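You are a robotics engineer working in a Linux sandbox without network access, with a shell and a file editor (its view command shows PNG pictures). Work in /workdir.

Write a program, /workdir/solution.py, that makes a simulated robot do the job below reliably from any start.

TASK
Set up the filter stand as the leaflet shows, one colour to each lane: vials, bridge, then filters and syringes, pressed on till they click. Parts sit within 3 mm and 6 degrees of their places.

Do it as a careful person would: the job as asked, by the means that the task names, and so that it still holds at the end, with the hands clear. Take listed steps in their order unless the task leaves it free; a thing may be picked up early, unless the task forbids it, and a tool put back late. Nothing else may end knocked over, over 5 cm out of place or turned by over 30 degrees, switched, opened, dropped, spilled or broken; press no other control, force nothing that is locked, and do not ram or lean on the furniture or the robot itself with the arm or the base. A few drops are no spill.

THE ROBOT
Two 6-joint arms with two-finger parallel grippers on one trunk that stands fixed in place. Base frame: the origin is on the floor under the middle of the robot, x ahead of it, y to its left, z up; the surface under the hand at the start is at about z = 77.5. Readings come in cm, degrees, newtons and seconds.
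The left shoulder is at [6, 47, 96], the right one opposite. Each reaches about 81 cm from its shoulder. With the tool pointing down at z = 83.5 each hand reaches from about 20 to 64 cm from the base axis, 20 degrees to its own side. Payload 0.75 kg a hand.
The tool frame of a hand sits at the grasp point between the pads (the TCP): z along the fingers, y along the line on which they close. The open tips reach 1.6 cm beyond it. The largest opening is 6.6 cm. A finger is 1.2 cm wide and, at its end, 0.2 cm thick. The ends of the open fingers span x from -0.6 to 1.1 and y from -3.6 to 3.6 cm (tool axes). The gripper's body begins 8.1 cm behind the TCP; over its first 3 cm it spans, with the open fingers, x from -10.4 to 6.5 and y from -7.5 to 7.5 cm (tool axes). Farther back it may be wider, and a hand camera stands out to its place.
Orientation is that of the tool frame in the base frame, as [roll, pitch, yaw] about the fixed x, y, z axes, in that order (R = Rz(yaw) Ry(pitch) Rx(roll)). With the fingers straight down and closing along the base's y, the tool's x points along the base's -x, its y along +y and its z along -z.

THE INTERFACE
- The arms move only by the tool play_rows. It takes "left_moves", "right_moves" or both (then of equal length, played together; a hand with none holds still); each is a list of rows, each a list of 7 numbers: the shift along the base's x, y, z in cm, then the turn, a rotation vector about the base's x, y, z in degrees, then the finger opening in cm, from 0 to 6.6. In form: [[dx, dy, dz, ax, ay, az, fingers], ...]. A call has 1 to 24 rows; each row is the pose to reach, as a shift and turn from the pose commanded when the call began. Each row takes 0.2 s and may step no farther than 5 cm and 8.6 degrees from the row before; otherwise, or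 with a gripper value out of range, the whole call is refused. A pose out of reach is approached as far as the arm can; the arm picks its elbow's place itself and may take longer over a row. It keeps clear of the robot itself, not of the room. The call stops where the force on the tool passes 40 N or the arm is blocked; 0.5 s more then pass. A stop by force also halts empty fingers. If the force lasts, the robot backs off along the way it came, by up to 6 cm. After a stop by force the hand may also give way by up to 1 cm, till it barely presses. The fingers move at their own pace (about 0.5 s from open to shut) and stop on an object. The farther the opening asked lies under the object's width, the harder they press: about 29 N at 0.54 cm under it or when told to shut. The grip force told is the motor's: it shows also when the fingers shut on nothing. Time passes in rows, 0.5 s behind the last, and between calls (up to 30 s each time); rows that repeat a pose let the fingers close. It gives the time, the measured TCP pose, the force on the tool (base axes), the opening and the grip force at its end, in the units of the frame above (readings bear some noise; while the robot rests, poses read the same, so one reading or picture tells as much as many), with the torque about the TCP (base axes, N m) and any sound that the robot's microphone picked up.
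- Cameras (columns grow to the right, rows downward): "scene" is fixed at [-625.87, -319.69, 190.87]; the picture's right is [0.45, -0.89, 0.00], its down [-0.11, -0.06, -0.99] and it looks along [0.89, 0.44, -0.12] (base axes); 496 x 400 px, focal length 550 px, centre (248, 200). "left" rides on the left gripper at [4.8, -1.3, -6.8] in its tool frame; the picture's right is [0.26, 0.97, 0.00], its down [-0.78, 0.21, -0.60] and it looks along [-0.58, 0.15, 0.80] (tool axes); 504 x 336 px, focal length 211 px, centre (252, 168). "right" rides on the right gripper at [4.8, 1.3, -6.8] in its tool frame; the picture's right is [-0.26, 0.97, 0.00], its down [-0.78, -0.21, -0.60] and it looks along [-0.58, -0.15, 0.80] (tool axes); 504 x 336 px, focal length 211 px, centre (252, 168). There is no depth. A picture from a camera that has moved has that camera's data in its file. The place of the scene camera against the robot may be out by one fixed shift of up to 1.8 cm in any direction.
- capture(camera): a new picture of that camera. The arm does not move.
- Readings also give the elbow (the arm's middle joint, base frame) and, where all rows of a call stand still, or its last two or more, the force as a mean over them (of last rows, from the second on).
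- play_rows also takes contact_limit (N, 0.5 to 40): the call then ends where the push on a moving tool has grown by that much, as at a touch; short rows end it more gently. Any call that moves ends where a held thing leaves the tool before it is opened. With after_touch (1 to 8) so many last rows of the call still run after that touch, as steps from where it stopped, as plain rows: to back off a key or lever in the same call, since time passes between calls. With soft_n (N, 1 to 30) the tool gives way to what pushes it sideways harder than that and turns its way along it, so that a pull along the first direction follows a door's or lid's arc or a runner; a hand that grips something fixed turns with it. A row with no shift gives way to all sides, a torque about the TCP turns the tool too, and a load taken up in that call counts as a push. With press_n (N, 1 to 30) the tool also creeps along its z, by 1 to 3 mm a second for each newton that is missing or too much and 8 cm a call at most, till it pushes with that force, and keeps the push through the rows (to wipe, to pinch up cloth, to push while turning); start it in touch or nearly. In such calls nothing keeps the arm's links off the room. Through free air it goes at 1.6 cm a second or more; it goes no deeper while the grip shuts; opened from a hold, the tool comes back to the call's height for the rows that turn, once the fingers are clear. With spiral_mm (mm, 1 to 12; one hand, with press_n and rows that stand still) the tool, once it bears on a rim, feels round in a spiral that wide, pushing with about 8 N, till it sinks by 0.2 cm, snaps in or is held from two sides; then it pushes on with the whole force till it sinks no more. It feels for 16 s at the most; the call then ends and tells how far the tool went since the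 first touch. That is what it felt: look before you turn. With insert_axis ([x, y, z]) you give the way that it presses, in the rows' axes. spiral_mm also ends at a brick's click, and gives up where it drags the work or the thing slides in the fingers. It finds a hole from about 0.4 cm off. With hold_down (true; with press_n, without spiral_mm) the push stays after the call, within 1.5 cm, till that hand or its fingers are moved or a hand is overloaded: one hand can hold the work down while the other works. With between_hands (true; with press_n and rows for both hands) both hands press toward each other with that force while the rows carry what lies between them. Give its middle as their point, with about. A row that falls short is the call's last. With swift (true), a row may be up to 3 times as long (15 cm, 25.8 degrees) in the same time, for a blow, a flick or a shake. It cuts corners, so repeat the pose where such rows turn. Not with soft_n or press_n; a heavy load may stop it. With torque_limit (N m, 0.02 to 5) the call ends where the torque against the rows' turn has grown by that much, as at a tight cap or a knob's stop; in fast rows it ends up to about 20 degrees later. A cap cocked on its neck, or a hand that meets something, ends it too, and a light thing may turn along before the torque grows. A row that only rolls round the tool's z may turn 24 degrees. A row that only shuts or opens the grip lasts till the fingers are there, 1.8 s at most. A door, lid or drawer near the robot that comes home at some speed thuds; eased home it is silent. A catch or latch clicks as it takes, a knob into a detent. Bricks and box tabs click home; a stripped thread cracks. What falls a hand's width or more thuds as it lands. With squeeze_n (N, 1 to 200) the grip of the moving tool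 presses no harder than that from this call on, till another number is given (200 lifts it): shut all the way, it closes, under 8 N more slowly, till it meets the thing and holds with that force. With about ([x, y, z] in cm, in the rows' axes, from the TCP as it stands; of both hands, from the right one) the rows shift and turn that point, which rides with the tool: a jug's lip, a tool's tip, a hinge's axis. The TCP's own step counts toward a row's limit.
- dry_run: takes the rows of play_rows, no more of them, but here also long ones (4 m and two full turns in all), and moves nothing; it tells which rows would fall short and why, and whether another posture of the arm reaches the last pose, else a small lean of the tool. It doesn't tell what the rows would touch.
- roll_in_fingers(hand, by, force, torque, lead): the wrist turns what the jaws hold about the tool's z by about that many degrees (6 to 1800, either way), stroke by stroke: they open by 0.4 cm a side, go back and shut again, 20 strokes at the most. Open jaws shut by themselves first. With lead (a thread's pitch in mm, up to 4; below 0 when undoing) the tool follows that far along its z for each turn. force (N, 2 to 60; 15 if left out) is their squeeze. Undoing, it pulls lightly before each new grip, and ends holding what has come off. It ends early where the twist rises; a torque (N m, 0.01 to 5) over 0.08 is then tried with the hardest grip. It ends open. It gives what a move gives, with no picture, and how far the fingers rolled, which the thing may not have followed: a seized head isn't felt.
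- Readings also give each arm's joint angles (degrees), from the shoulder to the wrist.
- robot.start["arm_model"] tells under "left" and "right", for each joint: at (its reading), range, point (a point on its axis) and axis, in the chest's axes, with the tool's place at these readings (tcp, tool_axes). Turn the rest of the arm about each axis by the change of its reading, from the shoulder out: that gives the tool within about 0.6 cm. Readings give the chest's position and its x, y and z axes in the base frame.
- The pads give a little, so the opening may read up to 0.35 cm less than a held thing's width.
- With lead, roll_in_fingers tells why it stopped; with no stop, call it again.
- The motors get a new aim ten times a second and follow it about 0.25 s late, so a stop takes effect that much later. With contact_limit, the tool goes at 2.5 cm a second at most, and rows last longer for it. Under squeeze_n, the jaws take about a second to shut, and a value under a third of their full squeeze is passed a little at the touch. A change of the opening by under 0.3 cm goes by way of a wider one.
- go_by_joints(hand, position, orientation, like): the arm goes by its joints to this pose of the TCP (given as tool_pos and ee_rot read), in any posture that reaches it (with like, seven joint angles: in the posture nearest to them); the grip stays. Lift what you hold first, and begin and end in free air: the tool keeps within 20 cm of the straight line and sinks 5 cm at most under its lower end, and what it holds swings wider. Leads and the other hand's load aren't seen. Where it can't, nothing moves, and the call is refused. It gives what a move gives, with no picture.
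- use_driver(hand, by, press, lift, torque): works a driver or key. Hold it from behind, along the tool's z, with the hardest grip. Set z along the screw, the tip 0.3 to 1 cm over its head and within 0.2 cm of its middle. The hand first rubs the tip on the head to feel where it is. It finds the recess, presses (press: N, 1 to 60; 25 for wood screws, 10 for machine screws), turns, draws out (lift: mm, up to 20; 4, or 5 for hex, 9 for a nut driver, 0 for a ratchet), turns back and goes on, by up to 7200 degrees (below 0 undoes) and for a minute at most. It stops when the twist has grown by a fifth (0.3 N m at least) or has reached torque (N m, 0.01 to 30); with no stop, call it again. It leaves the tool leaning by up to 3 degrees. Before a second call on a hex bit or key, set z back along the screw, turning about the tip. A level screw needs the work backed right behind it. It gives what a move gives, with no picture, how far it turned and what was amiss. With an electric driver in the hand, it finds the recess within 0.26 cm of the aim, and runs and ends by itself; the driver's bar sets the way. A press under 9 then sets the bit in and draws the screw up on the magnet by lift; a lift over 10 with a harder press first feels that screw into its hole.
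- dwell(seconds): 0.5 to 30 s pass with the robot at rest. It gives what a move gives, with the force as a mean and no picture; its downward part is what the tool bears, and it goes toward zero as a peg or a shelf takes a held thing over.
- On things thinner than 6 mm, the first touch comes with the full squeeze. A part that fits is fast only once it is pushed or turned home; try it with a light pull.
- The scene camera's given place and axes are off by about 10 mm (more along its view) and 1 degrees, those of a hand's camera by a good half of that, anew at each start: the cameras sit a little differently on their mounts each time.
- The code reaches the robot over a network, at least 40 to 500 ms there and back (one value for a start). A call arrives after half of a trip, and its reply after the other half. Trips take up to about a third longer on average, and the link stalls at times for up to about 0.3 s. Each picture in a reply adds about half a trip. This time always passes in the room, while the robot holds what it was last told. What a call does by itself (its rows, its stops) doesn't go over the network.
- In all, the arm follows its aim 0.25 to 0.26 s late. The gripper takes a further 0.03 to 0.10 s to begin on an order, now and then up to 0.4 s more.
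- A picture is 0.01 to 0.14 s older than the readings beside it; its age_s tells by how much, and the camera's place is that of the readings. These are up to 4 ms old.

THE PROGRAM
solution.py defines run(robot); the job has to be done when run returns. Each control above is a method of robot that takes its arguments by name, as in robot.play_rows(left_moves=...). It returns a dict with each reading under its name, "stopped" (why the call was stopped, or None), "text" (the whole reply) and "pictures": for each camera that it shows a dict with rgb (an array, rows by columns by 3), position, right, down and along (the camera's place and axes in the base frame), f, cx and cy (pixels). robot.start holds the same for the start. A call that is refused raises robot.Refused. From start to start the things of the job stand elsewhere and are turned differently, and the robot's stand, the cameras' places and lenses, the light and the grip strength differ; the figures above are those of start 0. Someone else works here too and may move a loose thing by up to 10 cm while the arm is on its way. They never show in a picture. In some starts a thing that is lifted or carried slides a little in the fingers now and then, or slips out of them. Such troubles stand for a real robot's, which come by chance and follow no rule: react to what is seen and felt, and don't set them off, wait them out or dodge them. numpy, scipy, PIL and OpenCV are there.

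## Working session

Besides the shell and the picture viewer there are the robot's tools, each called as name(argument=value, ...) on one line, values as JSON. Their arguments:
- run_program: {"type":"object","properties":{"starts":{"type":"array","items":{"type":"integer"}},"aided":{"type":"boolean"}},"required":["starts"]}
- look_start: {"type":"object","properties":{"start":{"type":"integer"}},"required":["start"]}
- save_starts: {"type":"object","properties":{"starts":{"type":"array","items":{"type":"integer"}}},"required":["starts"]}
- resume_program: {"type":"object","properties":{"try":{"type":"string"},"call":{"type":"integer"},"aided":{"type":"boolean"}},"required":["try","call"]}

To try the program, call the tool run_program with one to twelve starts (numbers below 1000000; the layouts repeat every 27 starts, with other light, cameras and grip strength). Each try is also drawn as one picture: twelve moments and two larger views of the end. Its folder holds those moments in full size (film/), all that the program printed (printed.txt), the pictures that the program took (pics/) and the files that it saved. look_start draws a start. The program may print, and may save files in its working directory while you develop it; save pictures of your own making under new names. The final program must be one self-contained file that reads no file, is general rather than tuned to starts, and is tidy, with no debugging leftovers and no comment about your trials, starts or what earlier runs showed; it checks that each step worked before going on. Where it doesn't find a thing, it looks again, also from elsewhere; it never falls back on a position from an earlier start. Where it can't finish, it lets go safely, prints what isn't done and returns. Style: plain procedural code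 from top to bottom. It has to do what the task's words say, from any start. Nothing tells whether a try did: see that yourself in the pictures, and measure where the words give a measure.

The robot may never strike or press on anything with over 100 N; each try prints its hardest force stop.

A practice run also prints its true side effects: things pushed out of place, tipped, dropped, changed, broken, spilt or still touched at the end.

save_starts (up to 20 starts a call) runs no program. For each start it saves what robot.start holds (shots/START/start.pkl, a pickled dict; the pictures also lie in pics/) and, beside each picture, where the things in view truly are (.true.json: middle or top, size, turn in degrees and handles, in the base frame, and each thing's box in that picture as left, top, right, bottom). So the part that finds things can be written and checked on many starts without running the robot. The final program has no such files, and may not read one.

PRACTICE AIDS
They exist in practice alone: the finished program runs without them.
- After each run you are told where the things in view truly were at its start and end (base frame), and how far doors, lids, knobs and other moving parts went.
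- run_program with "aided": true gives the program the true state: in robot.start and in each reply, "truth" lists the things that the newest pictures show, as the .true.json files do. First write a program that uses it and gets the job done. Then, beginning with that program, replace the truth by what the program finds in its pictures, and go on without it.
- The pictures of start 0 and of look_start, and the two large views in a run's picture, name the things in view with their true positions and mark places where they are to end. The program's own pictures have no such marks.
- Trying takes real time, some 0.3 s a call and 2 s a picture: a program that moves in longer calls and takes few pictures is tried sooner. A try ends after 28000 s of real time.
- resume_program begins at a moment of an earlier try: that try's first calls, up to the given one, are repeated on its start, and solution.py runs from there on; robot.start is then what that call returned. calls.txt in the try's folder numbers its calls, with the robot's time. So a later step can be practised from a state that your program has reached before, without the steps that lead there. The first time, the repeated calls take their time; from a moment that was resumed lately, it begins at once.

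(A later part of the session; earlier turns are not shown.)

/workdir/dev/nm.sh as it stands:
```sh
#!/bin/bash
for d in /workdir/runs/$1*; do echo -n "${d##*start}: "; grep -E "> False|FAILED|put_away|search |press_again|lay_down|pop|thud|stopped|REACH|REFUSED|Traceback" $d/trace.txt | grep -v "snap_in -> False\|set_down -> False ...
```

```bash
cd /workdir && dev/nm.sh 062
```

```text
320: 331  snap, pop |334 press_again green filter|
321: 427  snap, pop |430 press_again yellow filter|456 lower right red syringe 0.35 -> False|
323: 400  pop, pop |402 press_again yellow filter|412  pop |418 press_again yellow filter|432 press_again yellow syringe|440  pop |446 press_again yellow filter|461 press_again yellow filter|478 press_again green filter|494 press_again blue filter|511 press_again yellow filter|529 press_again green filter|543 press_again blue filter|559 press_again yellow syringe|
324: 323  snap, pop |326 press_again blue filter|367  snap, pop |370 press_again green filter|
325: 375 lower right red syringe 1.27 -> False|
327: 334  snap, pop |337 press_again blue filter|401  pop |403 press_again red filter|
328: 300 lower right green filter 1.35 -> False|321  pop |341 search stand|347 search -> True|356 search stand|361 search -> True|370 search stand|375 search -> True|384 search stand|389 search -> True|398 search stand|403 search -> True|423 search stand|428 search -> True|
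329: 309  snap, pop |312 press_again green filter|379  snap, pop |382 press_again yellow filter|407 fit_part right red syringe -> False|407 put_away right red syringe|
376: 353 lower right blue syringe 1.27 -> False|369 fit_part -> False|369 put_away right blue syringe|412 lower right blue syringe 1.27 -> False|420 fit_part -> False|420 put_away right blue syringe|
```

```bash
cd /workdir && ls && wc -l src/*.py && cat dev/s.sh && cat src/g_job.py
```

```text
dev
mk.sh
pics
runs
shots
solution.py
src
start0
view
  168 src/a_kin.py
  217 src/b_shape.py
   93 src/c_fit.py
  154 src/d_move.py
  631 src/e_world.py
  358 src/f_plan.py
  464 src/g_job.py
 2085 total
#!/bin/bash
grep -v "plan_route\|best_order" /workdir/runs/*$1/trace.txt | awk -v a=$2 -v b=$3 '$1>=a && $1<=b' | grep -v "deliver -> None" | sed 's/  */ /g; s/look right/lr/; s/look left/ll/' | cut -c1-150| tr '\n' '|'; echo


# ---------------------------------------------------------------- looking

# Places to look from, for the left hand and mirrored for the right: x, y, z, and the fingers' bearing and tilt
ROUND = [(23, 44, 104, 0, 12), (27, 28, 108, 8, 20), (24, 16, 104, 0, 0), (33, 3, 106, -48, 10), (37, 12, 105, -12, 14),
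         (35, 15, 103, 30, 14), HOME]
SECOND_ROUND = [(30, 62, 106, 10, 10), (40, 45, 108, 0, 10), (44, 25, 110, 0, 12), (39, 7, 108, -25, 20),
                (20, 12, 104, -70, -8)]
WOBBLE = {'hand': [.02, .02, .02, .3, .3, .3], 'bridge': [.04, .04, .02, .8, .05, .15]}


def capture(h):
    pic = picture(h, ROBOT['it'].capture(camera=h)['pictures'][h])
    ARMS[h].update(q=pic['q'], picture=pic)
    return pic


def look(h, wanted=None):
    """Takes a picture and updates all it shows. Tells of each thing: seen, missing (False) or out of sight (None)."""
    pic = capture(h)
    age(pic)
    if 'bridge' in known() and THINGS['bridge']['ends'] < np.inf and THINGS['bridge']['on'] != 'stand':
        tell_lanes(pic)
    if carried(h):
        loosen(carried(h), WOBBLE['hand'])
        notice_slip(pic, carried(h))
    seen, before = dict.fromkeys(NAMES), {name: where(name)[0] for name in known()}
    names = [name for name in known() if name != 'monitor' and norm(before[name] - camera(pic)[0]) < 55]
    seen.update({name: track(pic, name) for name in names})
    for name in names:
        thing = THINGS[name]
        if seen[name] is False or (name == wanted and not seen[name]):
            loose = thing['on'] is None and thing['kind'] in REST
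            fixed = name not in PARTS and root(name) in SUPPORTS and not seen[root(name)]
            seen[name] = (loose and refind(pic, name, 13)) or (fixed and retrack(pic, name)) or track(pic, name, FAINT)
        thing['misses'] = 0 if seen[name] else thing['misses'] + (seen[name] is False)
    for kind in ('filter', 'syringe'):
        follow_block(kind, before, seen)
    return seen


def watch(h, name):
    """Looks at a thing, and again while it seems to be on the move. Tells whether it showed, as look does."""
    for _ in range(4):
        last = where(name)[0]
        shown = look(h, name)[name]
        if norm(where(name)[0] - last) < .3:
            break
    return shown


def overlook(h, view):
    """Goes to a place high over the table. There empty fingers open wide, so that they hide little."""
    arrived = travel(h, view_pose(h, view))
    if arrived and not carried(h) and ARMS[h]['opening'] < 6:
        set_grip(h, 6.6)
    return arrived


def park(h):
    return norm(jaw(h)[0] - view_pose(h, HOME)[0]) < 4 or travel(h, view_pose(h, HOME))


def survey():
    """Both hands look over the table from above; the pictures give the things' places and the arms' errors."""
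    pics = []
    for h, arm in ARMS.items():
        follow(h, eased(h, [arm['q'], aim(h, *view_pose(h, HOME), arm['cal'])]))
        synchronise(h)
    for h, arm in ARMS.items():
        for view in ROUND:
            follow(h, eased(h, [arm['q'], aim(h, *view_pose(h, view), arm['cal'])]))
            pics.append(capture(h))
        find_fingers(h, pics[-len(ROUND):])
    begin_belief()
    study(pics)
    for kind in ('filter', 'syringe'):
        place_block(kind)
    place_monitor(pics)
    map_table(pics)
    for pic in pics:
        age(pic)
        for name in known(SUPPORTS[1:]):
            track(pic, name)


def search(name):
    """Looks for a thing from many places, first with the hand that is nearer to where it last was."""
    last, pics = where(name)[0] if name in known() else shoulder('left'), []
    for views in (ROUND, SECOND_ROUND):
        for h in sorted(ARMS, key=lambda h: norm(last - shoulder(h))):
            park(OTHER[h])
            for view in views:
                if overlook(h, view):
                    if look(h, name)[name]:
                        return True
                    pics.append(ARMS[h]['picture'])
            if recover(name, pics, 130):
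                return True
    return recover(name, pics, 45)


# ---------------------------------------------------------------- taking and fitting one part

SEATED = {'vial': [.06, .06, .05, 1.5, 1.5, .01], 'bridge': [.08, .08, .05, 2, .2, .4],
          'filter': [.03, .03, .05, 1, 1, .01], 'syringe': [.05, .05, .05, 1.5, 1.5, .01]}
SNAPPING = ('filter', 'syringe')
FEEL = [(0, 0), (0, 0), (.15, 0), (-.15, 0), (0, .15), (0, -.15), (.2, .2), (-.2, -.2), (.2, -.2), (-.2, .2)]


def holding(h):
    return ARMS[h]['opening'] > .4


def draw_back(h, kind):
    start = jaw(h)
    near, far = backed(start, 1, GRIPS[kind]['up'] / 4), backed(start, 4, GRIPS[kind]['up'])
    return follow(h, straight(h, start, near, .5) + straight(h, near, far, 1.5))


def viewpoint(h, target, near, rises, tried):
    """A pose by the given one, and unlike those tried, from which the camera sees the target."""
    arm, now = ARMS[h], ARMS[h]['q']
    opening, level = arm['grip'] or arm['opening'], np.cross(near[1][:, 1], UP)
    worn, scene = outfit(opening, carried(h)), surroundings(h)
    best = -3 * WORST, None
    for back, aside, up, nod in itertools.product((0, 3, 5.5, 8), (0, -3, 3, -7, 7), rises, (0, 12, 24, 36)):
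        pose = near[0] - back * level + aside * near[1][:, 1] + up * UP, near[1] @ ry(nod)
        cost = 2 * norm(pose[0] - near[0]) + nod + strain(h, pose)
        cost += 60 * sum(norm(pose_gap(pose, other) / [4, 4, 4, 20, 20, 20]) < 1 for other in tried)
        if -cost > best[0] and min(gaps(h, pose, worn, scene)) > .8:
            arm['q'] = aim(h, *pose, arm['cal'])
            pic = dict(arm['picture'], q=arm['q'], fingers=fingers(opening, 7.5))
            count = len(viewer(pic, target)(relation(pic, target)[0])[0])
            best = max(best, (min(count - 60, 0) - cost, pose), key=lambda option: option[0])
    arm['q'] = now
    return best[1]


def sight(h, target, near, rises):
    """Looks from up to three places by a pose till the target shows. Gives the names of the things that were seen."""
    tried, seen = [], set()
    while len(tried) < 3 and target not in seen:
        tried.append(viewpoint(h, target, near, rises, tried))
        if tried[-1] is None:
            break
        if travel(h, tried[-1]):
            seen |= {name for name, shown in look(h, root(target)).items() if shown}
    return seen


def inspect(name):
    """Looks at a thing from close by, with one hand and then with the other."""
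    for h in ARMS:
        spot = where(name)[0]
        park(OTHER[h])
        sight(h, name, (spot, tool_rot(bearing(spot - shoulder(h)), 20)), (7, 11, 15))


def unmoved(planned, pose):
    return norm(pose_gap(planned, pose) / [1.8, 1.8, 1.8, 10, 10, 10]) < 1


def grip_pose(name, twist, hold):
    """Where the jaws go to take a thing, raised if need be so that the fingers stay off the table."""
    pose = applied(where(name), twist, hold['pose'])
    lowest = placed(outfit(hold['wide'])[1], pose)[:, 2].min()
    return backed(pose, 0, max(0, TABLE + .05 - lowest))


def grasp(h, name, twist, hold):
    """Shuts the fingers on a thing with this hold, after three looks at it. Gives its pose in them, or None."""
    kind = THINGS[name]['kind']
    grip, planned = GRIPS[kind], grip_pose(name, twist, hold)
    ARMS[h]['grip'] = hold['wide']
    if name not in sight(h, name, backed(planned, 3, 0), (6, 9)) and THINGS[name]['on'] is None:
        search(name)
        return None
    goal = grip_pose(name, twist, hold)
    if not unmoved(planned, goal) or not travel(h, backed(goal, 4, grip['up'])) or watch(h, name) is False:
        return None
    goal = grip_pose(name, twist, hold)
    if not unmoved(planned, goal):
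        return None
    near, above = backed(goal, 1, .3 + grip['up'] / 6), backed(goal, 0, .25)
    arrived = follow(h, straight(h, jaw(h), near, 1) + straight(h, near, above, .4))
    gone = watch(h, name) is False and not fallen(name)
    goal = grip_pose(name, twist, hold)
    if arrived and not gone and norm(jaw(h)[0] - backed(goal, 0, .25)[0]) < 1.1:
        centre(h, np.zeros(3), goal[0], .12)
        for _ in range(3):
            if jaw(h)[0][2] - goal[0][2] > .1:
                sink(h, min(.6, jaw(h)[0][2] - goal[0][2]))
        pose = compose(invert(jaw(h)), where(name))
        set_grip(h, 0)
        if holding(h) and abs(ARMS[h]['opening'] - hold['width']) < .55:
            pose[0][1] -= applied(pose, twist, hold['pose'])[0][1]
            return pose
        set_grip(h, hold['wide'])
    draw_back(h, kind)
    return None


def take(h, name, twist, hold):
    """Grips a part and lifts it free. One that is caught on something is set back and let go."""
    pose = grasp(h, name, twist, hold)
    if pose is None:
        return False
    start, lift = jaw(h), GRIPS[THINGS[name]['kind']]['lift'] + 2.5 * (where(name)[0][2] > TABLE + 1.6)
    put(name, h, pose, GRIPPED)
    glide(h, backed(start, 0, lift), .8)
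    if holding(h) and jaw(h)[0][2] - start[0][2] < lift - 2:
        glide(h, start, .8)
        let_go(h, name, (None, ORIGIN, 0.0))
    return carried(h) == name


def lower(h, name, mouth, depth):
    """Lowers a part into a mouth in small steps, till it snaps in or is so deep in it. Gives False if it sticks."""
    lag, snaps = 0, SOUNDS.count('snap')
    for _ in range(18):
        if where(name)[0][2] > mouth[2] + .1 and lag < .4:
            centre(h, THINGS[name]['pose'][0], mouth, .07)
        z = where(name)[0][2]
        step = np.clip(z - mouth[2] - .2, .25, .6)
        if not sink(h, step):
            return False
        height = where(name)[0][2] - mouth[2]
        fall = z - mouth[2] - height
        lag = 0 if height > 0 and fall > .7 * step else max(0, lag + step - fall)
        if SOUNDS.count('snap') > snaps or height < -depth:
            return True
        if lag > (1.1 if depth > 1 or height > .3 else .8):
            break
    return False


def snap_in(h, name, spot, dip):
    snaps = SOUNDS.count('snap')
    lower(h, name, spot + dip * UP, dip + .6)
    return SOUNDS.count('snap') > snaps


def set_down(h, name, spot, dip, pose):
    """Lowers a part that doesn't snap into its seat, and on till it stands."""
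    if dip and not lower(h, name, spot + dip * UP, .35):
        return False
    glide(h, backed(pose, 0, .15), .3)
    for _ in range(3):
        if where(name)[0][2] - spot[2] > .12:
            sink(h, .2)
    return where(name)[0][2] - spot[2] < .35


def let_go(h, name, place):
    kind, pose = THINGS[name]['kind'], where(name)
    set_grip(h, min(6.6, ARMS[h]['opening'] + GRIPS[kind]['loose'] - GRIPS[kind]['width']))
    if place[0] == seat(name)[0]:
        put(name, *place[:2], SEATED[kind])
    else:
        set_loose(name, pose, np.array([.06, .06, 1, 1, 1, .1]))
    if kind in SNAPPING:
        loosen('bridge', WOBBLE['bridge'])
    draw_back(h, kind)


def seating_twist(h, name, place, scene):
    """How the part in the hand is best turned at a seat; None if the hand can't bring it there."""
    kind = THINGS[name]['kind']
    return best_twist(h, kind, seat_pose(place), invert(THINGS[name]['pose']), GRIPS[kind]['loose'], scene)[1]


def fit_part(h, name, place, offsets):
    """Carries the part in the hand to a seat and fits it there. Gives False if it is still held, or lost."""
    kind, (parent, _, dip) = THINGS[name]['kind'], place
    snapping = kind in SNAPPING and parent == seat(name)[0]
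    shaded = kind == 'bridge' and parent is None and fallen(name, place[1])
    level = .15 if snapping else dip
    for offset in offsets:
        twist = seating_twist(h, name, place, surroundings(h))
        if twist is None or not holding(h):
            return False

        def jaws(rise):
            return backed(applied(seat_pose(place), twist, invert(THINGS[name]['pose'])), 0, rise)

        def hover():
            return swung(h, jaws(level), dip + .8 - level)
        planned = hover()
        seen = sight(h, parent, planned, (4, 8) if kind == 'vial' else (1.5, 4)) if parent else set()
        if parent and not seen & {parent, THINGS[parent]['on'], root(parent)}:
            if not holding(h) or root(parent) != 'stand' or not search('stand'):
                return False
        if not holding(h) or not unmoved(planned, hover()) or not travel(h, backed(hover(), 0, 1.3)):
            continue
        glide(h, hover(), .4)
        if not holding(h) or not (shaded or look(h, name)[name] or name in seen) or not unmoved(planned, hover()):
            continue
        if not shaded and norm(pose_gap(jaw(h), hover()) / [.6, .6, .6, 1.2, 1.2, 1.2]) > 1:
            glide(h, hover(), .4)
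            look(h, name)
        shift = rz(bearing(jaw(h)[1][:, 1])) @ np.r_[offset, 0]
        spot = seat_pose(place)[0] + shift
        if snapping:
            seated = snap_in(h, name, spot, dip)
        else:
            seated = set_down(h, name, spot, dip, (jaws(0)[0] + shift, jaws(0)[1]))
        if seated and holding(h):
            let_go(h, name, place)
            return True
        glide(h, jaws(dip + 1.3), .5)
    return False


def lay_down(h, name):
    """The last resort: lowers whatever the hand still holds till it meets bare table, and opens."""
    above = jaw(h)
    for spot in bare_spots(name)[:12] if holding(h) else []:
        R = tool_rot(bearing(spot[0] - shoulder(h)), 0)
        pose = spot[0] + (.1 - (outfit(ARMS[h]['opening'], name)[1] @ R[2]).min()) * UP, R
        if travel(h, backed(pose, 0, 5)):
            above = jaw(h)
            glide(h, pose, .5)
            break
    THINGS[name].update(on=None, pose=None)
    set_grip(h, min(6.6, max(4, ARMS[h]['opening'] + 2)))
    glide(h, above)


def put_away(h, name):
    """Frees the hand of a part that wouldn't go to its seat."""
    scene = surroundings(h)
    places = (place for place in spare_seats(name)[:80] if seating_twist(h, name, place, scene) is not None)
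    if not any(holding(h) and fit_part(h, name, place, FEEL[:3]) for place in itertools.islice(places, 2)):
        lay_down(h, name)


def confirm(h, name):
    """Looks whether a part that was let go is where it should be. If it shows nowhere, it counts as lost."""
    shown = name in known() and (look(h, name)[name] or name in sight(h, name, jaw(h), (2, 5)))
    if not shown and not search(name):
        THINGS[name].update(on=None, pose=None)


def find_anew(name):
    """Searches for a loose part as if its place weren't known, and keeps that place only if it shows nowhere else."""
    last = where(name)
    THINGS[name]['pose'] = None
    if not search(name):
        set_loose(name, last, .2)


def check_vials():
    """Looks from all round whether the seated vials still stand in their wells. Those that don't count as lost."""
    h = min(ARMS, key=lambda h: norm(where('stand')[0] - shoulder(h)))
    park(OTHER[h])
    looks = [look(h) for view in ROUND if overlook(h, view)]
    for name in known(['vial']):
        votes = [seen[name] for seen in looks]
        THINGS[name]['misses'] = 0
        if THINGS[name]['on'] == 'stand' and votes.count(False) > votes.count(True):
            THINGS[name].update(on=None, pose=None)


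def open_joints():
    """How many of the fitted filters and syringes haven't clicked home, or have popped loose since."""
    fitted = [name for name in known(SNAPPING) if THINGS[name]['on'] == seat(name)[0]]
    return len(fitted) - SOUNDS.count('snap') + SOUNDS.count('pop')


def press_again(name):
    """Grips a fitted part and presses it down till a joint clicks."""
    kind, options = THINGS[name]['kind'], []
    for h in ARMS:
        scene = surroundings(h, name, (view_pose(OTHER[h], HOME), 6.6))
        for hold in [upright_hold(kind, tilt) for tilt in (57, 64, 51, 70)]:
            cost, twist = best_twist(h, kind, where(name), hold['pose'], hold['wide'], scene)
            options.append((cost + .5 * len(options), h, twist, hold))
    cost, h, twist, hold = min(options, key=lambda option: option[0])
    if twist is not None and park(OTHER[h]) and grasp(h, name, twist, hold) is not None:
        for _ in range(4):
            if open_joints() > 0:
                sink(h, .2)
        let_go(h, name, seat(name))


def mend(colours):
    """A filter may pop loose as its syringe clicks in. Presses the parts of these lanes again till all joints hold."""
    for kind, colour in itertools.product(('filter', 'filter', 'syringe', 'filter'), colours):
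        if open_joints() > 0 and colour + ' ' + kind not in unfinished(kind):
            press_again(colour + ' ' + kind)


def fell_home():
    """Looks whether the bridge, having slipped out over the stand, has slid all the way down both posts."""
    if unmoved(seat_pose(seat('bridge')), where('bridge')):
        inspect('bridge')
        if norm(pose_gap(seat_pose(seat('bridge')), where('bridge')) / [.4, .4, .3, 4, 1, 2]) < 1:
            put('bridge', *seat('bridge')[:2], SEATED['bridge'])
    return not unfinished('bridge')


def deliver(name):
    """One carry of a part toward its seat."""
    if name == 'bridge' and not unfinished('vial') and fell_home():
        return
    taken, upset, joints_open = False, fallen(name), open_joints()
    _, h, twist, k, place = plan_righting(name) if upset else plan_route(name)
    if h is None and not upset and failures(name) > 1:
        _, h, twist, k, place = plan_righting(name)
    if h is not None:
        park(OTHER[h])
        taken = take(h, name, twist, ALL_HOLDS[THINGS[name]['kind']][k])
    elif failures(name) < 2:
        inspect(name)
    if not taken or not fit_part(h, name, place, FEEL):
        FAILURES.append((name, h, k))
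        upset = True
    if carried(h) and taken:
        put_away(h, name)
    if taken:
        confirm(h, name)
    elif failures(name) == 3 and THINGS[name]['on'] is None:
        find_anew(name)
    doubtful = any(THINGS[vial]['misses'] > 2 for vial in known(['vial']) if THINGS[vial]['on'] == 'stand')
    waiting = 'bridge' in known() and not fallen('bridge')
    if waiting and (doubtful or (taken and upset and name == 'bridge')):
        check_vials()
    if open_joints() > joints_open:
        mend(name.split()[:1])


def unfinished(kind):
    return [name for name in NAMES if THINGS[name]['kind'] == kind and THINGS[name]['on'] != seat(name)[0]]


def next_parts():
    """What to deal with next: a bridge that is lost or has fallen, else the parts of the first unfinished step."""
    astray = 'bridge' not in known() or (THINGS['bridge']['on'] is None and fallen('bridge'))
    step = ['bridge'] if astray else next(filter(None, map(unfinished, GRIPS)), [])
    return [name for name in step if failures(name) < MOST_FAILURES]


def run(robot):
    ROBOT['it'] = robot
    begin(robot.start)
    survey()
    for _ in range(60):
        names = next_parts()
        if not names or failures('stand') >= MOST_FAILURES or len(BUMPS) >= MOST_BUMPS:
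            break
        missing = [name for name in ['stand'] + names if name not in known()]
        if not missing:
            tipped = [name for name in names if fallen(name)]
            order = tipped + best_order([name for name in names if name not in tipped])
            deliver(min(order, key=lambda name: failures(name) // 2))
        elif not search(missing[0]):
            FAILURES.extend([(missing[0], None, None)] * (MOST_FAILURES // 2))
    mend(COLOURS)
    for h in ARMS:
        park(h)
    left = [name for kind in GRIPS for name in unfinished(kind)] + ['a joint that popped loose'] * (open_joints() > 0)
    print('Not fitted: ' + ', '.join(left) if left else 'The filter stand is set up.')
```

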